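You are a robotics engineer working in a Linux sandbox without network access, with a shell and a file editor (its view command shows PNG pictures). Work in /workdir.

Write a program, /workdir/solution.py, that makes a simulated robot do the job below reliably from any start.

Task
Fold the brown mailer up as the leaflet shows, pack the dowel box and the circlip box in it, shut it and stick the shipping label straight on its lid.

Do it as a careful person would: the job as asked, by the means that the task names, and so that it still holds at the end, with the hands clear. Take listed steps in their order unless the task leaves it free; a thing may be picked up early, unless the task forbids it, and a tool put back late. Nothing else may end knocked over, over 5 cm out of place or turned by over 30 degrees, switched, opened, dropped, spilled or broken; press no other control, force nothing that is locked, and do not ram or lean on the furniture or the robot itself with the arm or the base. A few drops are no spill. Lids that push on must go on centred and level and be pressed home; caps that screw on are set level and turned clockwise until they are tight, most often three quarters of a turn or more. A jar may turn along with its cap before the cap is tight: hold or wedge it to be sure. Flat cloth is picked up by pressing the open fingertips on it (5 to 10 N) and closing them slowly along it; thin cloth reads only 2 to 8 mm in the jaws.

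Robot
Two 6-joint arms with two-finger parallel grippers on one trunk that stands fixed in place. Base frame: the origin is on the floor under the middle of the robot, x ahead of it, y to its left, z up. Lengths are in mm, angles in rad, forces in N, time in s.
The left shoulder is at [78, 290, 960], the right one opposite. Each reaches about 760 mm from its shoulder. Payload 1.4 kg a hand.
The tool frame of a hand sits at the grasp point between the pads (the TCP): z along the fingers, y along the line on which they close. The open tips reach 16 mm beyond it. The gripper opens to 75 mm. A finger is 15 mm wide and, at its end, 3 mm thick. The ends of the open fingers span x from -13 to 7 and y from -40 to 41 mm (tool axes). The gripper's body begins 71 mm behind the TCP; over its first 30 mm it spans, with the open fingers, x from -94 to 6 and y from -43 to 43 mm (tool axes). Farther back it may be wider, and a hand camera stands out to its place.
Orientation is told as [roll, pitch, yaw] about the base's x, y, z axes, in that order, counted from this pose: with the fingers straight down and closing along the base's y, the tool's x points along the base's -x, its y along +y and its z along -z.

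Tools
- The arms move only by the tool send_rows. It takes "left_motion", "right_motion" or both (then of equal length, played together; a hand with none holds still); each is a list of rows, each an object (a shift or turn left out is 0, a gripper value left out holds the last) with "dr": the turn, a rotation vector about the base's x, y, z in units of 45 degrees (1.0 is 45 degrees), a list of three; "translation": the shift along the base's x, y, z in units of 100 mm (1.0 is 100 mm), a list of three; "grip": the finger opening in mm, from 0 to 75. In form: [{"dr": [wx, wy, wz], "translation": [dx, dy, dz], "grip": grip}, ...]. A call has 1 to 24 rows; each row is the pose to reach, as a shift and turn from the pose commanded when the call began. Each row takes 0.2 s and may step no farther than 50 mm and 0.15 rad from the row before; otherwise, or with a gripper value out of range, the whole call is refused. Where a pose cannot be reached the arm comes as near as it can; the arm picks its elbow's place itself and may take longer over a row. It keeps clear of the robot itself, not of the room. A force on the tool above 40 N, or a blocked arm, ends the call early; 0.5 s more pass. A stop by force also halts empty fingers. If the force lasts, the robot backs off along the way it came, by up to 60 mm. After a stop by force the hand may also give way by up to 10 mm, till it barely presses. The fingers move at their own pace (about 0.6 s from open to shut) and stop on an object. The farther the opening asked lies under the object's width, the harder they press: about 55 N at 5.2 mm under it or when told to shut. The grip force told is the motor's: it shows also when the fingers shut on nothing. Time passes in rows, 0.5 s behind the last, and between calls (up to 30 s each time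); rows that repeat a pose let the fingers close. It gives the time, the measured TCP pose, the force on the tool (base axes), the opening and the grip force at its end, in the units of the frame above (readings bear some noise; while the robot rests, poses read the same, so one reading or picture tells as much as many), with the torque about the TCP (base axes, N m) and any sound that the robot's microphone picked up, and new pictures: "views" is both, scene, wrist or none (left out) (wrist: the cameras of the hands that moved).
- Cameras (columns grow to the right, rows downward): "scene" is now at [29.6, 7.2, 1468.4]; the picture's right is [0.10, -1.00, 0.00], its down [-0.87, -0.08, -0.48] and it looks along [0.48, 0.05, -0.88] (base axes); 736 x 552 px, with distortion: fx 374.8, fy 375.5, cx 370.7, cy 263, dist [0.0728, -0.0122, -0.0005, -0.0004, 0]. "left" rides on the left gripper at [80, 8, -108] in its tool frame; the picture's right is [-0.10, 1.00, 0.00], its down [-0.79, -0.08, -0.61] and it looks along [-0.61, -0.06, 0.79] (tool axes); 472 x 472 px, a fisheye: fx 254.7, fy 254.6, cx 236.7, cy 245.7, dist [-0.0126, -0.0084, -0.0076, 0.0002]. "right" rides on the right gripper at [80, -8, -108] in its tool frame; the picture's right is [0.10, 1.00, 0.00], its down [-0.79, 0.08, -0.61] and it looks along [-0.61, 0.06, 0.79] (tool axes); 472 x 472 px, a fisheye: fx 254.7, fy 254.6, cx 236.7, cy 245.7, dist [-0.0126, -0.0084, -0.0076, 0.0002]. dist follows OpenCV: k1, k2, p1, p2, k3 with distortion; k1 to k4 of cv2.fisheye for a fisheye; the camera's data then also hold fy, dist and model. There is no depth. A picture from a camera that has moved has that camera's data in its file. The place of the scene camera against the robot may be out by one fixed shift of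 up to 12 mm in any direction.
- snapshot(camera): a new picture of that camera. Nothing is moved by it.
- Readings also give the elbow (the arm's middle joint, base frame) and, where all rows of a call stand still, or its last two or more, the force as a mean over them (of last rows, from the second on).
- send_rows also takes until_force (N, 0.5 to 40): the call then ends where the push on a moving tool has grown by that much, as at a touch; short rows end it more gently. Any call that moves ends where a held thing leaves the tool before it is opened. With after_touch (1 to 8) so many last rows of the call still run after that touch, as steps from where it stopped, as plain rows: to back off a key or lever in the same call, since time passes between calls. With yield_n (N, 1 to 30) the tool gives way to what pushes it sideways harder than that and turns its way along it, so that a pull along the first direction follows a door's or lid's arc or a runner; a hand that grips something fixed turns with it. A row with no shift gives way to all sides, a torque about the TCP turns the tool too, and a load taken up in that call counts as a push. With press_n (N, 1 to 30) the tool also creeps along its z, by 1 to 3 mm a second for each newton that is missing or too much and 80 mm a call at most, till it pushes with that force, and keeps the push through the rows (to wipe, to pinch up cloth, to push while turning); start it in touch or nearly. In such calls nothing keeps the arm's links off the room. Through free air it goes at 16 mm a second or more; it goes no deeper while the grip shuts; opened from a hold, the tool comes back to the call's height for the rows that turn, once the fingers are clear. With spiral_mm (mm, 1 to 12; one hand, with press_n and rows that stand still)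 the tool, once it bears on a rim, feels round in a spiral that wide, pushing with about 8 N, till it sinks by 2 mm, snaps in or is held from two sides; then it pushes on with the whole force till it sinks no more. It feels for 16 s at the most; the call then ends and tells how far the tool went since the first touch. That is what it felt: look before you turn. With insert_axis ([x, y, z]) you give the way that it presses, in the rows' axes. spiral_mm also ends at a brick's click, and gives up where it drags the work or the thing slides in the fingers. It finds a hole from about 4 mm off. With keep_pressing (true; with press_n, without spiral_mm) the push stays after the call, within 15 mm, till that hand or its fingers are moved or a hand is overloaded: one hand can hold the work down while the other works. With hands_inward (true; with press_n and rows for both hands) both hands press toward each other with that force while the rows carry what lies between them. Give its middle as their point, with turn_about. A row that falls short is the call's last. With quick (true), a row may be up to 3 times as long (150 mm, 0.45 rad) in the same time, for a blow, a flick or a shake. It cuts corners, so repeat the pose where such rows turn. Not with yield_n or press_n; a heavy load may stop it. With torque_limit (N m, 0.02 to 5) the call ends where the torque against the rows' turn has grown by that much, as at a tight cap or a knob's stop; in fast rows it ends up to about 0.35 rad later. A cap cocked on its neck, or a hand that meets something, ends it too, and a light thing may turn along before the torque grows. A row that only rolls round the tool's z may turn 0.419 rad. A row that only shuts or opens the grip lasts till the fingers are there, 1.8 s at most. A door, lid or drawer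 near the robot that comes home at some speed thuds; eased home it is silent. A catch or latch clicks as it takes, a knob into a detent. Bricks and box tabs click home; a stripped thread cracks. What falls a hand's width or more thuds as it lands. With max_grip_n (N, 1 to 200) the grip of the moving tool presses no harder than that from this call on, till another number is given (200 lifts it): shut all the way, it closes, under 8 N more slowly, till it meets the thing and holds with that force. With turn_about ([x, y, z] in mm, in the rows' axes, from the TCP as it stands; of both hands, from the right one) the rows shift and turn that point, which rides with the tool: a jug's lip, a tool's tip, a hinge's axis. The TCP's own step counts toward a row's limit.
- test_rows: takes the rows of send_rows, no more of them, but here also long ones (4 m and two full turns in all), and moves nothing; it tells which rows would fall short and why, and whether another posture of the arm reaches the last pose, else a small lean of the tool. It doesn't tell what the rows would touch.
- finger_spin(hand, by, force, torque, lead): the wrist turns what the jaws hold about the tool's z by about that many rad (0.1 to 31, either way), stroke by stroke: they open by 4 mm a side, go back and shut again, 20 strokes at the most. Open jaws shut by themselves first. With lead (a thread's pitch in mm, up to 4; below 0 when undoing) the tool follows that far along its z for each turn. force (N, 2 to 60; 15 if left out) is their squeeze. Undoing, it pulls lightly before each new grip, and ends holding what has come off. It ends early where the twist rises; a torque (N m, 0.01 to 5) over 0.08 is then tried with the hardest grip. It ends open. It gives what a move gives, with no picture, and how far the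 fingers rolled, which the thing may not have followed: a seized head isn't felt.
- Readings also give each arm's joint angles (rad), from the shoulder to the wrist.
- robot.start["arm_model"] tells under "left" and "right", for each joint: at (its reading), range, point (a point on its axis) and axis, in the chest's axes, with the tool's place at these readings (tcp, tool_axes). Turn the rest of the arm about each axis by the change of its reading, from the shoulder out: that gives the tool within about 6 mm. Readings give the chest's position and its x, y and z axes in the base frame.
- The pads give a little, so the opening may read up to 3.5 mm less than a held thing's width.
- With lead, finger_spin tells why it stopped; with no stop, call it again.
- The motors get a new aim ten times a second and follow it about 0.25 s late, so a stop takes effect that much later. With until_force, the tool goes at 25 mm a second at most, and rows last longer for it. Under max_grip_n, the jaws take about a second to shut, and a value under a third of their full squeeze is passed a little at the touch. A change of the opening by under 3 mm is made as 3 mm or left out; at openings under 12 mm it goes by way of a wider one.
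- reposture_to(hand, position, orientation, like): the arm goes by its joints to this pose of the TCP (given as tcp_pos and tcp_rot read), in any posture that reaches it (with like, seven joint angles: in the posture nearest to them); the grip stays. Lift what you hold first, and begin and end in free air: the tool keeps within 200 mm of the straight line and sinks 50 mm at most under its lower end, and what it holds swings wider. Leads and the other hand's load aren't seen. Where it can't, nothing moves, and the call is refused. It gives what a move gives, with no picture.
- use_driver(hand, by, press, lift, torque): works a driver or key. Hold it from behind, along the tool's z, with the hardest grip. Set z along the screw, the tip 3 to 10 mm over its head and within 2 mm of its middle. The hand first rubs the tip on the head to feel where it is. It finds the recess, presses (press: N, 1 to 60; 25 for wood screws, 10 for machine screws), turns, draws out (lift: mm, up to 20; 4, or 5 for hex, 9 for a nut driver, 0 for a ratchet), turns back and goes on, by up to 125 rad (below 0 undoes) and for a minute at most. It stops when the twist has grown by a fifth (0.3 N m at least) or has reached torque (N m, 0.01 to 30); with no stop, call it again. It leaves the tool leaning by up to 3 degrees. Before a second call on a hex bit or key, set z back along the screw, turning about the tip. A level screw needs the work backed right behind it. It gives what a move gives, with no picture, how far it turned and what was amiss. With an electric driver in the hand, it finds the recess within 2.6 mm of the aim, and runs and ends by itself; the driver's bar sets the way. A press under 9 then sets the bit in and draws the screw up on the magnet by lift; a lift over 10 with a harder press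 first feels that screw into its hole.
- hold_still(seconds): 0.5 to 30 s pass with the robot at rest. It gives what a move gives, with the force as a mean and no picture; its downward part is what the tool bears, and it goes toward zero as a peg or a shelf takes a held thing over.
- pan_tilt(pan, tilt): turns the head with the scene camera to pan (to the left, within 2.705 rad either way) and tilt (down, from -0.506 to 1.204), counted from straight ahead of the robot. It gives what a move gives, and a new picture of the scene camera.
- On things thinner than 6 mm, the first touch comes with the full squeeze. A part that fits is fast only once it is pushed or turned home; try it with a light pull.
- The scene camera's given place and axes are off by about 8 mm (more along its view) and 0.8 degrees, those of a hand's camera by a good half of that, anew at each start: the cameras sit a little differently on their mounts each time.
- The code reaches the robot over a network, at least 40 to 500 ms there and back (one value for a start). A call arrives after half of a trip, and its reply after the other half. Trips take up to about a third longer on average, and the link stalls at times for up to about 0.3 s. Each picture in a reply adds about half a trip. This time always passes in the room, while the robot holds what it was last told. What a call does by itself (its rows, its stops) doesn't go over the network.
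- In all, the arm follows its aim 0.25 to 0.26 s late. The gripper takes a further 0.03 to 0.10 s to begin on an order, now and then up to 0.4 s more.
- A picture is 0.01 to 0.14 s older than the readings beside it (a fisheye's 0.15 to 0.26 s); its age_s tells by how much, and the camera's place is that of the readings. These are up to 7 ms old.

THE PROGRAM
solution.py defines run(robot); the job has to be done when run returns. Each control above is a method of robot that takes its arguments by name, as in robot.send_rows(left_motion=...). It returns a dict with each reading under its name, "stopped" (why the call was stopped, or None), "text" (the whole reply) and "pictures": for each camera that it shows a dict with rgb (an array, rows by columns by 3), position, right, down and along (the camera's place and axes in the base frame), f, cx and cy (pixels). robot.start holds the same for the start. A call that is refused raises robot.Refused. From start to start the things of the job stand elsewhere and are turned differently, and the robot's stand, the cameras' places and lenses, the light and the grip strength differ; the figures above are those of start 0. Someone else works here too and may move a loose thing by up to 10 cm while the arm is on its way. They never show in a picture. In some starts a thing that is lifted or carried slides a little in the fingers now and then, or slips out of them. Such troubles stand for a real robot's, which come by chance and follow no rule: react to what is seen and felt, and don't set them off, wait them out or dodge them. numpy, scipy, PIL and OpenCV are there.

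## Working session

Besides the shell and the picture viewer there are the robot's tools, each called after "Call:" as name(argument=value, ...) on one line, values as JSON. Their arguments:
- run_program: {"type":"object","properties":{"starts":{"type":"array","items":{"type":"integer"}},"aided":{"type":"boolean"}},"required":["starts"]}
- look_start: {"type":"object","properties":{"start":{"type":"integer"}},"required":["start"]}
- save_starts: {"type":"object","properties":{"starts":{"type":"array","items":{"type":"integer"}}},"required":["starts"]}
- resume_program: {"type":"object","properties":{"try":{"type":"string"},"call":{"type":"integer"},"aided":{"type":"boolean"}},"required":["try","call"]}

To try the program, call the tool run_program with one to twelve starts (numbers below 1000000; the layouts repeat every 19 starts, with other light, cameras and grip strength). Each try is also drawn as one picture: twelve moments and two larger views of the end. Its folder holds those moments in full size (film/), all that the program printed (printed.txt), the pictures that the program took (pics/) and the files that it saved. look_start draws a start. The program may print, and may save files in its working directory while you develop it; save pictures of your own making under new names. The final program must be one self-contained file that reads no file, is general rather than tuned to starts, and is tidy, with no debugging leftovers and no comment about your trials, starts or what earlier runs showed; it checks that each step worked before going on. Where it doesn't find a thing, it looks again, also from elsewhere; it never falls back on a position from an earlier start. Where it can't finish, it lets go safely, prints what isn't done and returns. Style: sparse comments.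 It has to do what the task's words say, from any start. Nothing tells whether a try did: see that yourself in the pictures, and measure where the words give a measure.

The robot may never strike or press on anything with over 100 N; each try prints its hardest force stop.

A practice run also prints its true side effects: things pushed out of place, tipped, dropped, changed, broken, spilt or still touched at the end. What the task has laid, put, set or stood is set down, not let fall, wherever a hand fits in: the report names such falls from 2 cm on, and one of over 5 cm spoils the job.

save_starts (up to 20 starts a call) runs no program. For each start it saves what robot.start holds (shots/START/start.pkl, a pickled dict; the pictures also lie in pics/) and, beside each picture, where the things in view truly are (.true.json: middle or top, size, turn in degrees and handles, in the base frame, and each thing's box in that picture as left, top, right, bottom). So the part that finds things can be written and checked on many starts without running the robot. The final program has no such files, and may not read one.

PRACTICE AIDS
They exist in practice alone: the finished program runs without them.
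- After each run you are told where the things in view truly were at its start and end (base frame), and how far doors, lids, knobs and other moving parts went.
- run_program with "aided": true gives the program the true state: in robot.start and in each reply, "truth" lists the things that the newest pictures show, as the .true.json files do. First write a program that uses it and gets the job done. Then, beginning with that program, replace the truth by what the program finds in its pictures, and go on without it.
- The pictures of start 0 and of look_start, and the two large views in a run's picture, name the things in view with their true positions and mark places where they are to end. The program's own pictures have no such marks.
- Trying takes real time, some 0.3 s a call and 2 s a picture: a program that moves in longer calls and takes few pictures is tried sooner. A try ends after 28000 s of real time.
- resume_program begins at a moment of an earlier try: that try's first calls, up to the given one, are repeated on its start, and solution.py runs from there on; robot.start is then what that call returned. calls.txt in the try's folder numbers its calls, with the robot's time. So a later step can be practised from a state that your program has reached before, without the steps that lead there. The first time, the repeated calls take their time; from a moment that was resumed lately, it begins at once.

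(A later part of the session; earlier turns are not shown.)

```bash
cd /workdir && cat src/i_job.py
```

```text
# ---------------------------------------------------------------- the job

ONE_LAYER, TWO_LAYERS = (1.0, 3.9), (3.3, 8.0)
SHUT, *AJAR = ({'lid': lid, 'tuck': tuck} for lid, tuck in ((90, 88), (72, 90), (60, 75), (60, 10)))
HEAD_TILT = 1.08


def expect(condition, trouble):
    if not condition:
        raise Unfinished(trouble)


class Job:
    """The steps of the job. `first` is the hand that begins the folding."""

    def __init__(self, robot):
        self.body = Body(robot)
        self.sight = Sight(list(self.body.arms.values()))
        self.mailer = self.room = self.label = self.first = self.label_grasp = None
        self.boxes, self.pinches, self.exits = {}, {}, {}

    # ---- moving in the mailer's frame

    def placed(self, side, ways):
        return [way.placed(self.mailer.frame, side) for way in ways]

    def move(self, side, ways, wait=0):
        self.body.move({side: self.placed(side, ways)}, wait)

    def travel(self, side, way, height=110):
        self.body.travel({side: way.placed(self.mailer.frame, side)}, TABLE + height)

    def lag(self, side, way):
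        return self.body.lag(side, *self.placed(side, [way])) @ self.mailer.frame[:3, :3] * (side, 1, 1)

    def rest(self, side):
        self.travel(side, REST)

    def pinch(self, side, ways, layers=ONE_LAYER):
        self.move(side, ways, wait=3)
        return layers[0] < self.body.gap(side) < layers[1]

    def press(self, side, way, height=100):
        self.travel(side, way.but(12 * UP, force=TCP), height)
        self.body.holds[side] = self.body.press(side, way.placed(self.mailer.frame, side))
        self.exits[side] = [way.but(force=TCP, pace=20), way.but(28 * UP, force=TCP, pace=20)]

    def hold(self, side, way, leave):
        """The hand, which has pinched the card, takes over the holding."""
        self.pinches[side], self.exits[side] = way, leave
        self.renew_hold(side)

    def renew_hold(self, side):
        self.body.holds[side], = self.placed(side, [self.pinches[side]])
        self.body.move({side: [self.body.holds[side]]}, wait=1)

    def release(self, side):
        if self.body.holds.pop(side, None):
            self.move(side, self.exits.pop(side))

    def hold_front(self, side, angle):
        self.hold(side, by_front_wall(angle).but(force=-13 * UP, pace=8), leave_front(angle))

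    def take_front(self, side, angle):
        for _ in range(3):
            way = by_front_wall(angle)
            self.travel(side, way.but(45 * UP, grip=34))
            self.move(side, [way])
            if self.pinch(side, [way.but(grip=0)]):
                self.hold_front(side, angle)
                return self.hand_over(side)
            self.move(side, [way.but(grip=34), way.but(45 * UP)])
            self.rest(side)
            self.look()
        raise Unfinished('the front wall could not be gripped')

    def take_lid(self, side, lean, force):
        for _ in range(3):
            far, near = reach_for_lid(self.mailer.folds['back'], self.mailer.folds['lid'])
            self.travel(side, far)
            self.move(side, [near])
            if self.pinch(side, [near.but(grip=30), near.but(grip=0)]):
                way = LID_GRIP.hold(lean, force)
                if -side in self.body.holds:
                    self.move(side, [way.but(force=(0, -6, -4))], wait=2)
                for push in (0, 2, 4):
                    self.hold(side, way.but(force=way.force - (0, push, 0)), LID_GRIP.leave(lean))
                    if self.lag(side, way)[1] < 5:
                        break
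                self.fold({'back': 91, 'lid': lean - 1})
                return self.hand_over(side)
            self.move(side, [near, far])
            self.look({'back': 10, 'lid': 15})
        raise Unfinished('the lid could not be gripped')

    def hand_over(self, side):
        if -side in self.body.holds:
            self.release(-side)
            self.rest(-side)
        self.look()

    def carry(self, stage, angle):
        """The hand on the front wall slides the mailer to a place that suits the stage."""
        side, = self.body.holds
        goal = self.room.best_place(stage)
        way = by_front_wall(angle).but(force=-1.5 * UP, pace=12)
        for _ in range(2):
            if self.room.suits(self.mailer.place, goal, stage):
                return
            self.rest(-side)
            places = np.linspace(self.mailer.place, self.mailer.place + offset(self.mailer.place, goal), 6)
            path = pushing([way.placed(planar(place), side) for place in places], 1.5)
            self.body.move({side: path}, wait=1)
            self.body.holds[side] = path[-1].but(self.body.lag(side, path[-1]) * (-1, -1, 0))
            self.body.move({side: [self.body.holds[side]]}, wait=1)
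            self.mailer = Mailer(goal, self.mailer.folds)
            self.look(reach=20)
            self.renew_hold(side)

    # ---- looking

    def view(self, side=None):
        arm = self.body.arms.get(side)
        return self.sight.view(self.body.call('snapshot', camera=arm.name if arm else 'scene'), arm)

    def fold(self, folds):
        self.mailer = self.mailer.changed(folds)

    def look(self, doubts=(), reach=10, choices=()):
        """Brings the mailer's place up to date, and the folds that are in doubt or may be any of the choices."""
        view = self.view()
        mailer = self.mailer.changed(choices[0] if choices else ())
        mailer, share = fit_shape([view], mailer, doubts, reach)
        if choices:
            mailer = max((mailer.changed(folds) for folds in choices), key=lambda shape: likeness(view, shape))
            mailer, share = fit_shape([view], mailer, {**dict.fromkeys(choices[0], 6), **dict(doubts)}, 6)
        if share < 0.5:
            mailer, _ = search(view, mailer, range(-30, 31, 3), 130)
            mailer, share = fit_shape([view], mailer, doubts, reach)
        expect(share > 0.3, 'the mailer is not seen as it should be')
        self.mailer = mailer
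        return view

    def park(self, sides=SIDES, height=200):
        self.body.travel({side: PARKED.placed(FACING, side) for side in sides}, TABLE + height)

    def other_views(self):
        """With the hands away and the head turned, and then by the hands' cameras."""
        self.park()
        for pan in (0, -0.35, 0.35):
            self.body.call('pan_tilt', pan=pan, tilt=HEAD_TILT)
            view = self.view()
            self.body.call('pan_tilt', pan=0, tilt=HEAD_TILT)
            yield view
        for side in SIDES:
            self.body.travel({side: SCOUTING.placed(FACING, side)}, TABLE + 180)
            self.body.dwell(0.5)
            view = self.view(side)
            self.park([side])
            yield view

    def find(self, name, finder, view):
        found = next(filter(None, map(finder, chain([view], self.other_views()))), None)
        expect(found, f'the {name} was not found')
        return found

    def find_box(self, name, view):
        return self.find(name, lambda seen: find_box(seen, *BOXES[name][:2]), view)

    def find_label(self, view):
        start = self.label or Block((500, 0, 0), LABEL_SIZE, shift(0, 0, FEEDER_TOP), 'paper')
        return self.find('label', lambda seen: find_label(seen, start, 110 if self.label else 540), view)

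    def calibrate(self, looks, views=()):
        views = list(views)
        for way in looks:
            self.body.travel({side: way.placed(FACING, side) for side in SIDES}, TABLE + 100)
            self.body.dwell(0.5)
            views += [self.view(side) for side in SIDES]
        self.mailer = self.sight.learn(views, self.mailer)

    def survey(self):
        self.park()
        self.body.call('pan_tilt', pan=0, tilt=HEAD_TILT)
        view = self.view()
        self.mailer = self.find('mailer', find_blank, view)
        self.calibrate(LOOKS, [view])
        expect(min(map(self.sight.count, self.body.arms.values())) >= 2, 'the hands\' cameras did not see the mailer')
        self.label = self.find_label(view)
        self.room = Room(self.body.arms, find_table(view, self.mailer.place), self.find('leaflet', find_leaflet, view),
                         self.label)
        self.boxes = {name: self.find_box(name, view) for name in BOXES}
        self.label_grasp = self.room.label_grasp(self.label)

        def cost(side):
            stages = (front_stage(side), back_stage(side), side_stage(-side, True))
            turn = offset(self.mailer.place, stages[0].usual)[2]
            return sum(self.room.cost(self.room.best_place(stage), stage) for stage in stages) + abs(turn) / 45

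        self.first = min(SIDES, key=cost)

    # ---- the boxes

    def others(self, name, mailers=()):
        """What stands in the way of a hand at that box, with the open mailer in those frames."""
        return ([box for other, box in self.boxes.items() if other != name]
                + [Block((0, y, 0), size, T) for T in mailers for y, size in STANDING_SIZES])

    def pick_box(self, name, box, grasp):
        """Tells whether the box came up in the hand."""
        body = self.body
        body.travel({RIGHT: grasp.but((-12, 0, 75), grip=75, pace=30).placed(box.frame)})
        body.dwell(0.5)
        view = self.view(RIGHT)
        seen, value = search(view, box, range(-10, 11, 5), 20, 2)
        seen, share = fit_shape([view], seen, reach=6)
        if value < 0.5 or share < 0.35:
            return False
        way = grasp.but(grip=box.size[1] + 22).placed(seen.frame)
        body.move({RIGHT: [way.but(22 * UP, pace=25), way]}, wait=1)
        body.move({RIGHT: [way.but(-body.lag(RIGHT, way) * 0.7, grip=0)]}, wait=4)
        if self.holds_box(name):
            body.move({RIGHT: [way.but(40 * UP, grip=None, pace=15)]})
        if not self.holds_box(name):
            body.move({RIGHT: [way.but(20 * UP, grip=75), way.but(75 * UP, grip=75, pace=25)]})
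        return self.holds_box(name)

    def holds_box(self, name):
        return abs(self.body.gap(RIGHT) + 1 - BOXES[name][0][1]) < 4

    def put_box(self, name, grasp, T, height, opening):
        """Sets the held box down in that frame, from that height."""
        body, (size, colour, _) = self.body, BOXES[name]
        above = grasp.placed(T).but(height * UP, pace=25)
        body.travel({RIGHT: above}, above.point[2])
        for _ in range(3):
            body.move({RIGHT: [above]}, wait=1)
            if not self.holds_box(name):
                return None
            held = Block((0, 0, 0), size, body.pose(RIGHT) @ inverse(grasp.pose), colour)
            held, share = fit_shape([self.view(RIGHT)], held, reach=10)
            way = grasp.placed(T @ shift(-held.place[0] * (share > 0.4), 0, 0))
            way = way.but(-body.lag(RIGHT, above) * (0.7, 0.7, 0))
            down = [way.but(height * UP), way.but(12 * UP, pace=14), way.but(force=-2 * UP, pace=4)]
            body.move({RIGHT: down}, wait=1)
            if body.lag(RIGHT, way)[2] < 24:
                body.move({RIGHT: [way.but(grip=size[1] + opening)]}, wait=2)
                return body.move({RIGHT: [way.but(20 * UP), way.but(height * UP, pace=20)]})
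        raise Unfinished(f'the {name} could not be set down')

    def stage_box(self, name, swept, mailer):
        """Tells whether the box could be laid clear of those points, to be gripped beside the mailer in that frame."""
        body, room = self.body, self.room
        for _ in range(6):
            box = self.boxes[name] = self.find_box(name, self.view())
            later = self.others(name, [mailer])
            if box.distance(swept).min() > 22 and room.best_grasp(box, later)[0] < 8:
                return True
            now = self.others(name, [self.mailer.frame] if self.mailer.folds['back'] > 45 else [])
            cost, box, grasp = room.best_grasp(box, now, (PACKING_PITCH, -5, 12))
            if cost > 10 and room.is_far(box):
                above, *ways = room.pull(box)
                crowding = room.parking(box, box_grasp(box.size), later, swept)[0]
                if crowding > 20 or room.reach_cost(ways, now) > room.reach_cost(ways, []) + 6:
                    return False
                body.travel({RIGHT: above})
                body.move({RIGHT: ways})
            else:
                crowding, spot = room.parking(box, grasp, later + now[len(self.boxes) - 1:], swept)
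                if cost > 25 or crowding > 45 or abs(offset(spot.place, box.place)).max() < 10:
                    return False
                if self.pick_box(name, box, grasp):
                    self.put_box(name, grasp, spot.frame, 40, 20)
            self.park([RIGHT], 110)
        self.boxes[name] = self.find_box(name, self.view())
        return False

    def clear_table(self):
        """Moves the boxes that lie where the mailer or a hand will pass, or else plans around them."""
        room, first = self.room, self.first
        stages = [front_stage(first), back_stage(first), ear_stage(), side_stage(-first, True),
                  side_stage(first, False), self.label_grasp[-1]]
        places = [room.best_place(stage) for stage in stages]
        dragged = room.route(self.mailer.place, places[0])
        swept = room.swept(stages + [Stage([])] * len(dragged), places + dragged)
        self.park()
        names = sorted(BOXES, key=lambda name: self.boxes[name].place[0])
        left = [name for name in names if not self.stage_box(name, swept, planar(places[-1]))]
        if left:
            room.avoid([self.boxes[name] for name in left])

    # ---- folding

    def drag_blank(self):
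        stage = front_stage(self.first)
        goal = self.room.best_place(stage)
        aside = {side: Way((235, 330, 130), hand(50, -20), grip=0, pace=45).placed(FACING, side) for side in SIDES}
        self.body.travel(aside)
        self.look(reach=14)
        for _ in range(12):
            before = self.mailer.place
            if self.room.suits(before, goal, stage):
                break
            end = self.room.route(before, goal)[0]
            paths = self.room.drag_stroke(before, end)
            self.body.travel({side: path[0].but(12 * UP, force=TCP, pace=30) for side, path in paths.items()},
                             TABLE + 50)
            self.body.move({side: [path[0].but(-2 * UP, force=TCP, pace=5), path[0].but(force=-6 * UP, pace=8), *path,
                                   path[-1].but(force=-UP), path[-1].but(25 * UP, force=TCP)]
                            for side, path in paths.items()})
            self.body.travel(aside, TABLE + 60)
            self.mailer = Mailer(end)
            self.look(reach=20)
            near = (abs(offset(self.mailer.place, goal)) < (20, 20, 7)).all()
            if near and (abs(offset(before, self.mailer.place)) < (3, 3, 1)).all():
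                break
        else:
            raise Unfinished('the mailer could not be brought within reach')
        self.calibrate(LOOKS[1:3], [self.view()])

    def hook(self, side, hook):
        """Tells whether the pad got under the flap's edge."""
< truncated lines 323-384 >
...ailer.folds['back'] > 68:
                return
        raise Unfinished('the back wall could not be raised')

    def fold_ear(self, side, ear):
        end = EARS[ear]
        for _ in range(3):
            near, push, leave = ear_paths(end, self.mailer.folds['back' if end > 0 else 'front'])
            self.travel(side, near[0])
            self.move(side, near[1:] + push, wait=1)
            self.body.dwell(3)
            self.move(side, leave)
            self.rest(side)
            self.look({'back': 8, 'lid': 6}, choices=[{(ear, side): angle} for angle in range(90, -50, -15)])
            if self.mailer.folds[ear, side] > 65:
                return
        raise Unfinished(f'a {ear} could not be folded in')

    def fold_ears(self):
        self.carry(ear_stage(), 88)
        for side in (-self.first, self.first):
            if side in self.body.holds:
                self.take_front(-side, 88)
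            for ear in EARS:
                self.fold_ear(side, ear)

    def raise_side(self, side):
        for _ in range(4):
            if self.hook(side, SIDE_HOOK):
                self.move(side, CURL, wait=1)
                if self.pinch(side, [PINCH_SIDE]):
                    self.move(side, RAISE_SIDE, wait=1)
                    for higher in (12, 24):        # pinched near its edge, the wall is still bent at the knee
                        if self.lag(side, RAISE_SIDE[-1])[0] > 8:
                            self.move(side, [RAISE_SIDE[-1].but(higher * UP)], wait=1)
                    self.move(side, LEAVE_SIDE + BEHIND_SIDE[:1])
                    self.fold(side_folds(side, 44, 8, 5))
                    self.look({'back': 5, 'lid': 5})
                    return
            self.rest(side)
            self.look()
        raise Unfinished('a side wall could not be lifted')

    def roll_side(self, side):
        """Tells whether the inner wall went down inside. One that has sprung out again is bent already."""
        bent = self.mailer.folds['inner', side] > 30
        self.move(side, BEHIND_SIDE + (ROLL_AGAIN if bent else ROLL_OVER), wait=1)
        for path in (ROLL_DOWN[:2], ROLL_DOWN[2:]):
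            self.move(side, [way.but(force=-3 * bent * OUT) for way in path], wait=1)
            if self.lag(side, path[-1])[::2].max() > 13:
                self.move(side, [ROLL_OVER[-1].but(35 * UP, force=TCP, pace=20)])
                return False
        return True

    def seat_side(self, side):
        """Tells whether the tabs clicked."""
        clicks, held = self.body.clicks, np.sign(self.pinches[-side].point[1])
        squeeze, jammed = SQUEEZE_SIDE + seating(), False
        again = [rocking(8 * held), seating(3 * held), rocking(8 * held), squeeze]
        for path in [SWING_SIDE + seating(), seating(), *again * 3]:
            with suppress(Stopped):
                self.move(side, squeeze if jammed else path)
            high = self.lag(side, path[-1])[2]
            if self.body.clicks > clicks or high > 30 or self.body.gap(side) > 18:
                break
            jammed = high > 10 and not jammed
        self.move(side, OFF_SIDE)
        return self.body.clicks > clicks

    def latch_side(self, side):
        locked = {**side_folds(side), **ear_folds(90, [side])}
        states = [locked] + [side_folds(side, 50, top, inner) for top, inner in ((10, 10), (35, 40), (48, 65))]
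        for tried in range(4):
            self.renew_hold(-side)
            if tried:
                self.look({'back': 5, 'lid': 5}, choices=states)
            stands = self.mailer.folds['outer', side] > 75
            self.travel(side, OFF_SIDE[-1] if stands else BEHIND_SIDE[0], 95)
            if stands:
                self.move(side, OFF_SIDE[2:3])
            clicked = (stands or self.roll_side(side)) and self.seat_side(side)
            self.rest(side)
            self.fold({'back': 91, 'lid': -27})
            self.look({'back': 5, 'lid': 5}, choices=states)
            if clicked and self.mailer.folds['outer', side] > 75:
                return self.fold({**locked, 'front': 89, 'back': 91, 'lid': -27})
        raise Unfinished('an inner wall did not lock')

    def first_side(self):
        side = -self.first
        self.carry(side_stage(side, True), 88)
        self.take_lid(-side, -25, 12)
        self.raise_side(side)
        self.latch_side(side)

    def second_side(self):
        side = self.first
        self.take_front(-side, 93)
        self.carry(side_stage(side, False), 93)
        self.raise_side(side)
        self.latch_side(side)

    def slide(self, stage):
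        side = -self.first
        if side not in self.body.holds:
            self.take_front(side, 93)
        self.carry(stage, 93)
        self.release(side)
        self.park()
        self.look({'lid': 8})

    def fetch_box(self, name):
        """Brings the box to where it can be gripped; if the mailer hinders that, it is slid aside meanwhile."""
        T = self.mailer.frame
        if not self.stage_box(name, apply(T, FLOOR_CORNERS), T):
            self.slide(aside_stage(-self.first))
            for other in sorted(self.boxes, key=lambda other: self.boxes[other].place[1]):
                self.stage_box(other, apply(T, FLOOR_CORNERS), T)
            self.slide(self.label_grasp[-1])

    def pack_box(self, name):
        _, colour, place = BOXES[name]
        for _ in range(5):
            self.fetch_box(name)
            cost, box, grasp = self.room.best_grasp(self.boxes[name], self.others(name, [self.mailer.frame]))
            if cost < 30 and self.pick_box(name, box, grasp):
                self.look({'lid': 8})
                T = self.mailer.frame
                if apply(inverse(T), box.frame[:3, 3])[0] > 160:
                    beside = grasp.placed(T @ planar((220, 5, place[2]), 40))
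                    self.body.travel({RIGHT: beside}, beside.point[2])
                self.put_box(name, grasp, T @ planar(place, CARD), 86, 7)
            self.park([RIGHT], 110)
            view = self.look({'lid': 8})
            if colour_inside(view, self.mailer, colour) > 250:
                return self.boxes.pop(name)
        raise Unfinished(f'the {name} is not in the mailer')

    def pack(self):
        self.room.avoid([])
        self.slide(self.label_grasp[-1])
        while self.boxes:
            self.pack_box(min(self.boxes, key=lambda name: self.room.best_grasp(
                self.boxes[name], self.others(name, [self.mailer.frame]))[0]))

    # ---- the lid

    def fold_wing(self, side):
        grip, (near, sweep) = WING_GRIPS[side], WINGS[side]
        for _ in range(3):
            self.travel(side, near[0], 130)
            self.move(side, near[1:])
            self.move(side, sweep)
            if self.pinch(side, [grip.way(0, grip=0, pace=6)], TWO_LAYERS):
                self.hold(side, grip.hold(0, 18 if grip.flip > 0 else 12), grip.leave(0))
                self.fold({('wing', side): 172})
                return
            self.move(side, grip.leave(0))
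            self.look()
        raise Unfinished('a wing of the lid could not be folded')

    def fold_wings(self):
        self.take_lid(LEFT, 0, 18)
        self.fold_wing(RIGHT)
        self.release(LEFT)
        self.move(LEFT, [Way((200, 20, 190), hand(yaw, 0)) for yaw in (60, 0, -40)])
        self.look()
        self.fold_wing(LEFT)
        self.release(RIGHT)
        self.fold({('wing', RIGHT): 104})
        self.look()

    def push_tuck(self, ways):
        """Gives where the finger then stands from the crease, which sways with the lid, and the force it needs."""
        def sway():
            return self.lag(LEFT, WING_GRIPS[LEFT].way(0)) * (0, 1.6, 0)

        ways = [way.but(sway()) for way in ways]
        self.body.move({RIGHT: self.placed(RIGHT, ways)}, wait=1, share=0.55)
        lag, force = self.lag(RIGHT, ways[-1]), np.linalg.norm(ways[-1].force)
        _, y, z = ways[-1].point + lag - TUCK_CREASE - sway()
        return y, z, np.clip(force - 0.2 * lag @ ways[-1].force / force, 1, 11)

    def fold_tuck(self):
        """The soft arm would overshoot the short flap, so each push starts from where the finger has got to."""
        self.move(RIGHT, REACH_TUCK)
        for _ in range(3):
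            angle, force = 0, 4.5
            for _ in range(14):
                y, z, force = self.push_tuck([tucking(min(angle + 22, 116), force)])
                angle = np.degrees(np.arctan2(-y, z))
                if angle > 104 or np.hypot(y, z) < 20:
                    break
            if angle > 104 and y < -20 and force > 2.5:
                y, *_ = self.push_tuck([tucking(119, 0.9 * force, 50), tucking(123, 0.75 * force, 35)])
                if y < -18 and self.body.gap(RIGHT) < 42:
                    return
            self.move(RIGHT, [tucking(0).but((0, y, 30), pace=20), REACH_TUCK[-1].but(35 * UP), REACH_TUCK[-1]])
        raise Unfinished('the tuck flap could not be folded')

    def shut_lid(self):
        body = self.body
        self.fold_tuck()
        turning = [WING_GRIPS[LEFT].hold(lean, 10) for lean in HALF_SHUT]
        body.move({RIGHT: self.placed(RIGHT, STEER_HALF), LEFT: self.placed(LEFT, turning)}, wait=1)
        del body.holds[LEFT]
        self.move(LEFT, LEAVE_HALF)
        self.move(LEFT, [Way((190, 40, 150), hand(yaw, 0, roll), grip=0) for yaw, roll in ((-60, 25), (0, 20), (50, 5))]
                  + REACH_BACK)
        self.fold({'lid': 41, 'tuck': 114, ('wing', LEFT): 103})
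        self.look()
        stop = BACKSTOP.but(force=(0, -3, 0))
        body.move({RIGHT: self.placed(RIGHT, STEER_DOWN + TUCK_IN),
                   LEFT: self.placed(LEFT, [stop] * len(STEER_DOWN) + [BACKSTOP] * len(TUCK_IN))}, wait=1)
        expect(self.lag(RIGHT, TUCK_IN[-1])[2] < 20, 'the tuck flap did not go in')
        self.move(RIGHT, PRESS_LID, wait=2)
        expect(self.lag(RIGHT, PRESS_LID[-1])[2] < 10, 'the lid did not go down')
        body.move({RIGHT: self.placed(RIGHT, OFF_LID), LEFT: self.placed(LEFT, LEAVE_BACK)})
        self.travel(RIGHT, REST.but(grip=0))
        self.fold(SHUT)
        self.look()
        view = self.view(RIGHT)
        seen = fit_shape([view], self.mailer, reach=6)[0]
        expect(max((SHUT, *AJAR), key=lambda folds: likeness(view, seen.changed(folds))) is SHUT, 'the lid is not shut')

    # ---- the label

    def take_label(self):
        body, (heading, slope, *_) = self.body, self.label_grasp
        self.park([LEFT])
        self.label = self.find_label(self.view())
        ways = [way.placed(self.label.frame) for way in taking_label(heading, slope)]
        body.travel({LEFT: ways[0]}, TABLE + 165)
        body.move({LEFT: ways[1:3]}, wait=1)
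        body.move({LEFT: ways[3:4]}, wait=3)
        body.move({LEFT: ways[4:]}, wait=1)

    def label_on_lid(self):
        """The label's place in the mailer's frame, if it lies on the lid."""
        views = [self.view(), self.view(RIGHT)]
        label = Block((*LABEL_SPOT[:2], 0), LABEL_SIZE, self.mailer.frame @ shift(0, 0, HEIGHT), 'paper')
        starts = [label] + [search(view, label, range(-30, 31, 5), 30, 2)[0] for view in views]
        label, share = max((fit_shape(views, start, reach=8) for start in starts), key=lambda fit: fit[1])
        return label.place if share > 0.4 and max(likeness(view, label) for view in views) > 120 else None

    def lay_label(self):
        """Lays the held label straight on the lid; gives the frame of the hand's path, if the label is there."""
        heading, _, slope, _ = self.label_grasp
        self.look()
        self.travel(RIGHT, WATCH)
        T = self.mailer.frame
        lay = laying_label(heading, slope)
        self.body.travel({LEFT: lay[0].placed(T)}, TABLE + 160)
        for last in (False, False, True):
            self.body.move({LEFT: [way.placed(T) for way in lay]}, wait=1)
            place = self.label_on_lid()
            if place is not None and (last or (abs(place - LAID) < (12, 8, 5)).all()):
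                return T
            self.body.move({LEFT: [way.placed(T) for way in lay[::-1]]})
            if place is None:
                return None
            T = T @ planar(LAID, 0) @ inverse(planar(place, 0))

    def stick_label(self):
        body, (heading, _, slope, _) = self.body, self.label_grasp
        for _ in range(3):
            self.take_label()
            T = self.lay_label()
            if T is not None:
                break
        else:
            raise Unfinished('the label did not come along')
        self.press(RIGHT, dab(0, 25))
        opened, *away = (way.placed(T) for way in leaving_label(heading, slope))
        body.move({LEFT: [opened]}, wait=3, share=0)
        body.move({LEFT: away}, share=0)
        self.release(RIGHT)
        self.travel(RIGHT, WATCH)
        self.park([LEFT], 150)
        for x, y in ((0, 0), (-18, -28), (18, -28), (18, 28), (-18, 28)):
            self.press(RIGHT, dab(x, y), 75)
            self.release(RIGHT)
        self.travel(RIGHT, WATCH)
        self.look()
        place = self.label_on_lid()
        self.park()
        expect(place is not None and abs(place[2]) < 10, 'the label is not straight on the lid')

    def let_go(self):
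        """Sets down a box that is still held, opens the hands where they are and lifts them away."""
        body = self.body
        body.holds.clear()
        if any(map(self.holds_box, self.boxes)) and body.reading(RIGHT, 'grip_force') > 10:
            body.call('send_rows', right_motion=[{'translation': [0, 0, -row / 10]} for row in range(1, 19)],
                      until_force=8)
            body.aims = {side: arm.read_pose(body.reply) for side, arm in body.arms.items()}
        for side in SIDES:
            T = body.pose(side)
            here = Way(apply(T, TIP), T[:3, :3], grip=min(body.gap(side) + 25, 75), pace=15)
            body.move({side: [here]}, wait=2)
            body.move({side: [here.but(-40 * T[:3, 2]), here.but(60 * UP - 40 * T[:3, 2])]})

    def steps(self):
        return [('finding the things', self.survey), ('making room', self.clear_table),
                ('bringing the mailer within reach', self.drag_blank), ('the front wall', self.raise_front),
                ('the back wall', self.raise_back), ('the ears', self.fold_ears), ('one side', self.first_side),
                ('the other side', self.second_side), ('packing', self.pack), ('the wings', self.fold_wings),
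                ('shutting the lid', self.shut_lid), ('the label', self.stick_label)]


def run(robot):
    job = Job(robot)
    steps = job.steps()
    for done, (_, step) in enumerate(steps):
        try:
            step()
        except (Unfinished, robot.Refused, ValueError) as trouble:
            print(f'Stopped because {trouble}. Not done: ' + ', '.join(name for name, _ in steps[done:]) + '.')
            with suppress(Unfinished, robot.Refused):
                job.let_go()
            return
    print('The mailer is folded, packed, shut and labelled.')
```

```bash
cd /workdir && sed -n 318,388p src/i_job.py; cat src/f_motion.py
```

```text
            raise Unfinished('the mailer could not be brought within reach')
        self.calibrate(LOOKS[1:3], [self.view()])

    def hook(self, side, hook):
        """Tells whether the pad got under the flap's edge."""
        self.travel(side, hook.above, 95)
        self.move(side, hook.land)
        self.move(side, hook.pick)
        if self.lag(side, hook.pick[-1]) @ hook.out > -14:
            self.move(side, hook.walk)
            if self.lag(side, hook.walk[-1]) @ hook.out > -14:
                return True
        self.move(side, [hook.above.but(30 * UP)])
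        return False

    def raise_front(self):
        side = self.first
        for _ in range(7):
            before = self.mailer.place
            self.rest(side)
            if -side not in self.body.holds:
                self.press(-side, PRESS_BACK)
            self.look({'back': 3})
            if abs(offset(before, self.mailer.place)).max() > 25:
                self.release(-side)
                self.drag_blank()
            elif self.hook(side, FRONT_HOOK):
                self.move(side, TIP_FLOOR, wait=1)
                if self.pinch(side, PINCH_FRONT):
                    break
        else:
            raise Unfinished('the front wall could not be lifted')
        self.release(-side)
        self.move(-side, CLEAR_OF_BACK)
        self.move(side, LOWER_FLOOR, wait=1)
        self.fold({'front': 89, 'back': 42})
        self.look({'back': 8})
        self.press(-side, PRESS_FLOOR, 120)
        self.move(side, FRONT_OVER, wait=2)
        self.body.dwell(6)
        self.move(side, FRONT_BACK)
        self.fold({'front': 89, ('front ear', RIGHT): -42, ('front ear', LEFT): -42})
        self.look({'back': 5})
        if self.pinch(side, REGRIP_FRONT):
            self.hold_front(side, 88)
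            self.hand_over(side)
        else:
            self.move(side, leave_front(88))
            self.take_front(side, 88)

    def raise_back(self):
        side = -self.first
        self.carry(back_stage(self.first), 88)
        raised = {'back': 82, 'lid': -30, **{('back ear', end): -13 for end in SIDES}}
        for _ in range(3):
            far, near, *pinch = reach_for_wing(self.mailer.folds['back'], self.mailer.folds['lid'])
            self.travel(side, far, 120)
            self.move(side, [near], wait=1)
            if self.pinch(side, pinch):
                self.move(side, BACK_OVER, wait=1)
                self.body.dwell(6)
                self.move(side, BACK_BACK)
            else:
                self.move(side, [near, far])
            self.rest(side)
            self.look({'back': 8, 'lid': 8}, choices=[raised, {**dict.fromkeys(raised, 0), 'back': 42}])
            if self.mailer.folds['back'] > 68:
                return
        raise Unfinished('the back wall could not be raised')

    def fold_ear(self, side, ear):
# ---------------------------------------------------------------- motion

TIP = vec(7, 0, 16)        # the corner of the shut fingertips on the camera's side
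TCP = vec(0, 0, 0)


class Way:
    """Puts the tool's point `at` on `point`, with that opening, exerting that force there and that couple.

    The hand gets there in rows of at most `pace` mm.
    """

    def __init__(self, point, turn, at=TIP, grip=None, force=(0, 0, 0), pace=30, couple=(0, 0, 0)):
        self.point, self.force, self.grip, self.pace = vec(*point), vec(*force), grip, pace
        self.pose = frame(turn, point) @ shift(*-vec(*at))
        self.moment = np.cross(self.point - self.pose[:3, 3], self.force) + couple

    def but(self, by=(0, 0, 0), **changes):
        at = apply(inverse(self.pose), self.point)
        values = {'grip': self.grip, 'force': self.force, 'pace': self.pace, **changes}
        return Way(self.point + by, self.pose[:3, :3], at, **values)

    def placed(self, T, side=RIGHT):
        """This way in the room, mirrored for the left hand."""
        way, mirror = copy(self), T @ np.diag([side, 1, 1, 1])
        way.pose = mirror @ self.pose @ np.diag([1, side, 1, 1])
        way.point = apply(mirror, self.point)
        way.force, way.moment = mirror[:3, :3] @ self.force, side * mirror[:3, :3] @ self.moment
        return way

    def against(self, other, share):
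        """Also bears a share of the other hand's force, of which the table takes the downward part."""
        way, load = copy(self), share * np.maximum(other.force, (-np.inf, -np.inf, 0))
        way.force = self.force - load
        way.moment = self.moment - np.cross(other.point - self.pose[:3, 3], load)
        return way


def pushing(ways, force):
    """The ways with that force added along their course."""
    course = np.gradient([way.point for way in ways], axis=0)
    return [way.but(force=way.force + force * d / max(np.linalg.norm(d), 0.5)) for way, d in zip(ways, course)]


def passage(arm, start, end, height):
    """Ways from a pose to a way: up to a height, across with the wrist turning as its joints allow, down."""
    a, b = (shift(0, 0, max(height - apply(T, TIP)[2], 0)) @ T for T in (start, end.pose))
    qa, qb = arm.solve(a), arm.solve(b)
    ways = [Way(apply(a, TIP) * (1 - t) + apply(b, TIP) * t, arm.forward(qa * (1 - t) + qb * t)[:3, :3], pace=45)
            for t in np.linspace(0, 1, int(abs(qb - qa).max() / 0.4) + 2)]
    for way in ways[1:]:
        way.grip = end.grip
    return ways + [end]


def rows_needed(poses, pace, turn=0.138):
    steps = [difference(a, b) for a, b in zip(poses, poses[1:])]
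    return int(max(max(np.linalg.norm(d[:3]) / pace, np.linalg.norm(d[3:]) / turn) for d in steps)) + 1


def opening(before, after, t):
    """An opening on the way, in steps that are long enough for the gripper to make them as they are."""
    if before is None or after is None:
        return after
    steps = max(abs(after - before) // 4, 1)
    return before + (after - before) * round(t * steps) / steps


class Body:
    """Moves the hands along ways, while a hand that holds the work keeps pressing on it."""

    def __init__(self, robot):
        self.robot, self.reply = robot, robot.start
        self.arms = {side: Arm(side) for side in SIDES}
        self.aims = {side: arm.read_pose(self.reply) for side, arm in self.arms.items()}
        self.holds = {}
        self.clicks = 0

    def call(self, control, **arguments):
        self.reply = {**self.reply, 'pictures': {}, **getattr(self.robot, control)(**arguments)}
        self.clicks += self.reply['text'].count('click')
        return self.reply

    def reading(self, side, name):
        return np.array(self.reply[f'{self.arms[side].name}_{name}'], float)

    def gap(self, side):
        return float(self.reading(side, 'finger_gap'))

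    def pose(self, side):
        return self.arms[side].true_pose(self.arms[side].joints(self.reply))

    def lag(self, side, way):
        """How far the way's point on the tool is from its place."""
        return apply(self.pose(side) @ inverse(way.pose), way.point) - way.point

    def move(self, paths, wait=0, share=0.7):
        """Plays paths of equal length (side -> ways), then stands still for so many rows."""
        leader = next(iter(paths.values()))
        for side, hold in self.holds.items():
            paths = {side: [hold.against(way, share) for way in leader], **paths}
        goals = [{side: (self.arms[side].command(way.pose, way.force, way.moment), way.grip, way.pace)
                  for side, way in zip(paths, ways)} for ways in zip(*paths.values())]
        goals += goals[-1:] * wait
        slips = bumps = 0
        while goals:
            rows, ends = self.rows_to(goals, 0.5 if bumps else 1)
            done = self.send(rows[:24])
            stop = self.reply['stopped']
            if stop and 'left the tool' in self.reply['text'] and slips < 5:
                slips += 1
            elif stop and not bumps:
                bumps += 1
            elif stop:
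                raise Stopped(f'a hand was stopped: {stop}')
            elif done < min(len(rows), 24):
                done = min(end for end in ends if end >= done)
            goals = goals[sum(end <= done for end in ends):]

    def rows_to(self, goals, speed):
        """Rows (side -> pose, grip) through the goals, and how many of them lead to each goal."""
        rows, ends, before = [], [], {side: (self.aims[side], None, 0) for side in goals[0]}
        for goal in goals:
            count = max(rows_needed([before[side][0], T], pace * speed) for side, (T, _, pace) in goal.items())
            for count in range(count, 3 * count + 1):
                poses = {side: [before[side][0], *(self.arms[side].within(blend(before[side][0], T, t))
                                                   for t in np.arange(1, count + 1) / count)]
                         for side, (T, _, _) in goal.items()}
                if max(rows_needed(path, 48, 0.146) for path in poses.values()) == 1:
                    break
            for i in range(1, count + 1):
                rows.append({side: (poses[side][i], opening(before[side][1], grip, i / count))
                             for side, (_, grip, _) in goal.items()})
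            ends.append(len(rows))
            before = goal
        return rows, ends

    def send(self, rows):
        """Gives the number of rows that were played."""
        motions = {}
        for side in rows[0]:
            motion = motions[self.arms[side].name + '_motion'] = []
            for T, grip in (row[side] for row in rows):
                d = difference(self.aims[side], T)
                motion.append({'translation': (d[:3] / 100).tolist(), 'dr': (d[3:] / (np.pi / 4)).tolist(),
                               **({} if grip is None else {'grip': float(np.clip(grip, 0, 75))})})
        reply = self.call('send_rows', **motions)
        stopped = re.search(r'stopped in row (\d+)', reply['text'])
        short = dict(re.findall(r'(left|right) hand out of reach\D*(\d+)', reply['text']))
        done = int(stopped.group(1)) - 1 if stopped else min(map(int, short.values()), default=len(rows))
        for side, arm in self.arms.items():
            if reply['stopped'] or arm.name in short:
                self.aims[side] = arm.read_pose(reply)
            elif side in rows[0]:
                self.aims[side] = rows[done - 1][side][0]
            if arm.name in short and not reply['stopped']:
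                self.settle(side)
        return done

    def settle(self, side):
        """Makes the aim the commanded pose again."""
        T, angles = self.aims[side], self.reading(side, 'joint angles')
        with suppress(self.robot.Refused):
            self.call('reposture_to', hand=self.arms[side].name, position=T[:3, 3].tolist(), like=angles.tolist(),
                      orientation=Rotation.from_matrix(T[:3, :3] @ DOWN).as_euler('xyz').tolist())

    def travel(self, ends, height=TABLE + 110):
        """Takes free hands to their ways (side -> way) through the air."""
        paths = {side: passage(self.arms[side], self.pose(side), end, height) for side, end in ends.items()}
        count = max(map(len, paths.values()))
        self.move({side: path[:-1] + path[-2:-1] * (count - len(path)) + path[-1:] for side, path in paths.items()})

    def press(self, side, way):
        """Lands on the way's point and presses down with its force; gives the way that does so."""
        part = way.but(force=0.55 * way.force, pace=12)
        self.move({side: [way.but(-2 * UP, force=TCP, pace=5), part]}, wait=1)
        arm = self.arms[side]
        softness = (arm.jacobian(arm.joints(self.reply))[2] ** 2 / STIFFNESS).sum() / 1000
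        excess = self.reading(side, 'force')[2] + part.force[2]
        way = way.but(UP * np.clip(excess * softness, -8, 8), pace=15)
        self.move({side: [way]}, wait=1)
        return way

    def dwell(self, seconds):
        self.call('hold_still', seconds=seconds)
```

```bash
cd /workdir && grep -n "SCOUTING" src/*.py; grep -n '!!' runs/108_start*/log.txt | head -40; cat dev/wrap.py | head -120
```

```text
src/g_paths.py:39:SCOUTING = Way((310, 470, 180), hand(25, -38), grip=0, pace=45)
src/i_job.py:156:            self.body.travel({side: SCOUTING.placed(FACING, side)}, TABLE + 180)
runs/108_start58/log.txt:124:195 !! stopped in row 6 (right hand): the held thing left the tool; the commanded pose is now the measured one
runs/108_start58/log.txt:125:197 !! heard: click, click
runs/108_start58/log.txt:156:232 !! stopped in row 6 (left hand): the held thing left the tool; the commanded pose is now the measured one
runs/108_start58/log.txt:157:234 !! heard: click, click
runs/108_start68/log.txt:105:163 !! stopped in row 24 (right hand): the held thing left the tool; the commanded pose is now the measured one
runs/108_start68/log.txt:108:167 !! heard: click, click
runs/108_start68/log.txt:136:200 !! stopped in row 12 (left hand): the held thing left the tool; the commanded pose is now the measured one
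runs/108_start68/log.txt:139:206 !! heard: click, click
runs/108_start68/log.txt:203:281 !! stopped in row 7 (right hand): the held thing left the tool; the commanded pose is now the measured one
runs/108_start72/log.txt:29:65 !! left hand out of reach, approached as far as the arm can: row 8 (row 8: the arm would meet the other arm; short by 7.0 mm and 0.035 rad)
runs/108_start72/log.txt:30:67 !! left hand out of reach, approached as far as the arm can: row 1 (row 1: the arm would meet the other arm; short by 9.0 mm and 0.017 rad)
runs/108_start72/log.txt:109:169 !! heard: click, click | stopped in row 12 (right hand): the held thing left the tool; the commanded pose is now the measured one
runs/108_start72/log.txt:141:207 !! stopped in row 19 (left hand): the held thing left the tool; the commanded pose is now the measured one
runs/108_start72/log.txt:142:208 !! heard: click, click
runs/108_start76/log.txt:117:177 !! stopped in row 5 (right hand): the held thing left the tool; the commanded pose is now the measured one
runs/108_start76/log.txt:118:178 !! heard: click, click
runs/108_start76/log.txt:145:209 !! stopped in row 6 (left hand): the held thing left the tool; the commanded pose is now the measured one
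runs/108_start76/log.txt:147:212 !! stopped in row 2 (left hand): the force on the tool passed its limit at 40 N (the readings are from after the stop); the commanded pose is now the measured one
runs/108_start76/log.txt:148:214 !! heard: click, click
runs/108_start78/log.txt:102:157 !! stopped in row 20 (left hand): the held thing left the tool; the commanded pose is now the measured one
runs/108_start78/log.txt:104:160 !! heard: click, click
runs/108_start78/log.txt:132:193 !! stopped in row 24 (right hand): the held thing left the tool; the commanded pose is now the measured one
runs/108_start78/log.txt:135:198 !! heard: click, click
runs/108_start79/log.txt:11:31 !! stopped in row 3 (right hand): the held thing left the tool; the commanded pose is now the measured one
runs/108_start79/log.txt:129:198 !! heard: click, click | stopped in row 9 (right hand): the held thing left the tool; the commanded pose is now the measured one
runs/108_start79/log.txt:156:231 !! stopped in row 12 (left hand): the force on the tool passed its limit at 40 N (the readings are from after the stop); the commanded pose is now the measured one
runs/108_start79/log.txt:158:235 !! heard: click, click
runs/108_start79/log.txt:188:272 !! stopped in row 10 (right hand): the held thing left the tool; the commanded pose is now the measured one
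runs/108_start79/log.txt:197:286 !! stopped in row 8 (right hand): the held thing left the tool; the commanded pose is now the measured one
runs/108_start79/log.txt:243:342 !! stopped in row 12 (right hand): the held thing left the tool; the commanded pose is now the measured one
runs/108_start81/log.txt:120:186 !! heard: click, click | stopped in row 13 (left hand): the held thing left the tool; the commanded pose is now the measured one
runs/108_start81/log.txt:151:223 !! stopped in row 11 (right hand): the held thing left the tool; the commanded pose is now the measured one
runs/108_start81/log.txt:153:226 !! heard: click, click
runs/108_start82/log.txt:119:181 !! heard: click, click | stopped in row 15 (right hand): the held thing left the tool; the commanded pose is now the measured one
runs/108_start82/log.txt:145:212 !! stopped in row 5 (left hand): the held thing left the tool; the commanded pose is now the measured one
runs/108_start82/log.txt:148:216 !! stopped in row 10 (left hand): the held thing left the tool; the commanded pose is now the measured one
runs/108_start82/log.txt:149:217 !! heard: click, click
runs/108_start84/log.txt:30:58 !! stopped in row 8 (right hand): the held thing left the tool; the commanded pose is now the measured one
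runs/108_start84/log.txt:121:183 !! stopped in row 24 (right hand): the held thing left the tool; the commanded pose is now the measured one
runs/108_start84/log.txt:122:184 !! heard: click, click
# development wrapper: logs, truth comparison, state pickles for resuming
import sys,os,glob,pickle,time,inspect,json,types
import numpy as np, cv2
here=os.path.dirname(os.path.abspath(__file__))
import core
from core import *
np.set_printoptions(precision=0,suppress=True,linewidth=200)
CFG=json.load(open('/workdir/dev/cfg.json'))
class S: n=0; A={}; M=None; things={}; out=None; job=None; t0=time.time()
def log(*a):
    print(S.n,*a,file=S.out,flush=True)
def short(n): return ''.join(w[0] for w in n.split()[2:]) if n.count(' ')>2 else 'lid'
def where():
    return '/'.join(f.function for f in inspect.stack(0)[::-1] if f.filename.endswith('core.py') and f.function not in('move','send','call','<lambda>','<listcomp>','<dictcomp>'))[-46:]
def truth_line():
    o=''
    if S.M is not None: o+='M%.0f,%.0f,%.0f'%tuple(S.M[:3])+(' z%.0f t%s'%tuple(S.M[3:]) if S.M[3]>742.5 else '')
    ch={k:v for k,v in S.A.items() if abs(v-S.P.get(k,0))>CFG.get('step',2.5)}; S.P.update(ch)
    return o+' '+' '.join(f'{k}={v:.0f}' for k,v in ch.items())
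S.P={}
_call=Body.call
def call(self,control,**k):
    r=_call(self,control,**k); S.n+=1
    pickle.dump((S.n,control,{**{a:b for a,b in r.items() if a!='arm_model'},'pictures':{c:{**p,'rgb':cv2.imencode('.png',np.asarray(p['rgb']))[1]} for c,p in r['pictures'].items()}}),S.rep); S.rep.flush()
    print(S.n,*key(r),file=S.keys,flush=True)
    for t in r.get('truth',[]):
        if 'now' in t: S.A[short(t['name'])]=t['now']
        elif t['name']=='brown mailer': S.M=(*t['centre'][:2],t['yaw'],t['centre'][2],t['tilt'])
        elif 'centre' in t: S.things[t['name']]=t
    odd=[l for l in r['text'].split('\n') if l and not l.startswith(('time_s','left_','right_','chest','head','stops so far','left joints','right joints'))]
    if odd and control in('send_rows','hold_still'): log('!!',' | '.join(odd)[:230])
    return r
Body.call=call
_move=Body.move
def move(self,paths,wait=0,share=0.7):
    try: _move(self,paths,wait,share)
    finally:
        w=where(); o=w
        if not w.endswith('travel'):
            R=S.job.mailer.frame[:3,:3] if S.job.mailer else np.eye(3)
            for side,p in paths.items():
                P=apply(inverse(S.job.mailer.frame),p[-1].point)
                o+=f" {'R' if side>0 else 'L'}{P} lag{R.T@self.lag(side,p[-1])} f{R.T@self.reading(side,'force')} g{self.gap(side):.1f}"
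            if 'tuck' in w and -1 in self.holds: o+=f' holdlag{R.T@self.lag(-1,self.holds[-1])} F={np.linalg.norm(paths[1][-1].force):.1f}'
            log(o,truth_line())
Body.move=move
_view=Job.view
def view(self,side=None):
    v=_view(self,side); name=self.body.arms[side].name if side else 'scene'
    pic=dict(v.lens); pic['rgb']=cv2.imencode('.png',np.asarray(pic['rgb']))[1]
    r={k:x for k,x in self.body.reply.items() if k not in('pictures','arm_model')}
    pickle.dump(dict(pic=pic,name=name,reply=r,side=side,sight=self.sight,mailer=self.mailer,A=dict(S.A),M=S.M,things=dict(S.things),where=where()),open(f'v{S.n:03d}{name[0]}.pkl','wb'))
    return v
Job.view=view
NAMES={'front':'fw','back':'bw','lid':'lid','tuck':'tf'}
for s,c in((1,'r'),(-1,'l')): NAMES.update({('outer',s):c+'ow',('top',s):c+'wt',('inner',s):c+'iw',('front ear',s):c+'fe',('back ear',s):c+'be',('wing',s):c+'lw'})
_fit=core.fit_shape
def fit(views,shape,doubts=(),reach=14):
    m,share=_fit(views,shape,doubts,reach); o=f'  fit {shape.ink} {m.place} share {share:.2f}'
    if shape.ink=='card' and S.M is not None:
        e=wrapped(m.place-S.M[:3]); o+=' err %.1f,%.1f,%.1f '%tuple(e)+' '.join(f'{NAMES[k]}={m.folds[k]:.0f}({S.A.get(NAMES[k],0):.0f})' for k in dict(doubts))
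    for n,ink in(('dowel box','green'),('circlip box','blue'),('shipping label','paper')):
        if shape.ink==ink and n in S.things:
            t=S.things[n]; c=m.frame[:3,3]; o+=' err %.1f,%.1f,%.1f'%(c[0]-t['centre'][0],c[1]-t['centre'][1],wrapped(np.degrees(np.arctan2(m.frame[1,0],m.frame[0,0]))-t['yaw'],180))
    log(o,f'[{len(views)}]'); return m,share
core.fit_shape=fit
_lk=core.likeness
def lk(v,m):
    x=_lk(v,m)
    if 'shut_lid' in where() or 'label_on' in where(): log('  like',m.folds.get('lid'),m.folds.get('tuck'),round(x))
    return x
core.likeness=lk
_look=Job.look
def look(self,*a,**k):
    if CFG.get('wrist') and not getattr(S,'dry',0):
        for side in self.body.holds: self.view(side)
    return _look(self,*a,**k)
Job.look=look
def key(r): return np.r_[r['left_joint angles'],r['right_joint angles'],r['time_s']*.001]
class Proxy:
    def __init__(s,robot,replies): s.robot,s.replies,s.Refused=robot,replies,robot.Refused
    def __getattr__(s,name):
        def f(**k):
            if s.replies:
                n,c,r=s.replies.pop(0); assert c==name,(n,c,name)
                if not s.replies: log('-- live from here')
                return {**r,'pictures':{c:{**p,'rgb':cv2.imdecode(p['rgb'],1)} for c,p in r['pictures'].items()}}
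            return getattr(s.robot,name)(**k)
        return f
def stream(f):
    with open(f,'rb') as h:
        while True:
            try: yield pickle.load(h)
            except EOFError: return
def variant():
    for k in range(99):
        try: os.mkdir(f'/tmp/variant/{k}'); return k
        except FileExistsError: pass
def run(robot):
    S.out=open('log.txt','w'); S.rep=open('replies.pkl','wb'); S.keys=open('keys.txt','w'); job=S.job=Job(robot); begin=0
    if CFG.get('patch'): exec(open(CFG['patch']).read(),globals())
    if robot.start['time_s']>0:
        best=(9,None,0); want=key(robot.start)
        for d in sorted(glob.glob('/workdir/runs/*'))[::-1][:40]:
            cand=[(abs(np.loadtxt(f)-want).max(),d,pickle.load(open(f[:-3]+'pkl','rb'))['n']) for f in glob.glob(d+'/state*.key') if abs(np.loadtxt(f)-want).max()<1e-3]
            if os.path.exists(d+'/keys.txt') and os.path.getsize(d+'/keys.txt'):
                K=np.loadtxt(d+'/keys.txt',ndmin=2); e=abs(K[:,1:]-want).max(1); cand.append((e.min(),d,int(K[e.argmin(),0])))
            for c in cand:
                if c[0]<best[0]-1e-7: best=c
        _,d,n=best
        st=max((s for s in (pickle.load(open(f,'rb')) for f in sorted(glob.glob(d+'/state*.pkl'))) if s['n']<=n),key=lambda s:(s['n'],s['step']))
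        robot=Proxy(robot,[x for x in stream(d+'/replies.pkl') if st['n']<x[0]<=n] if n>st['n'] else [])
        job=S.job=st['job']; job.body.robot=robot; begin=st['step']; S.n=st['n']; S.A,S.M,S.things=st['truth']
        log('restored',best); globals().get('restored',lambda job:None)(job)
    for i,(name,step) in list(enumerate(job.steps()))[begin:CFG.get('until',99)]:
        job.body.robot=None; rep=job.body.reply; job.body.reply={**rep,'pictures':{}}
        pickle.dump(dict(job=job,step=i,n=S.n,truth=(S.A,S.M,S.things)),open(f'state{i:02d}.pkl','wb')); np.savetxt(f'state{i:02d}.key',key(rep)); job.body.robot=robot
        log('==',i,name,'t=%.0f real=%.0f'%(rep['time_s'],time.time()-S.t0))
        try: step()
        except (Unfinished,robot.Refused) as e:
```

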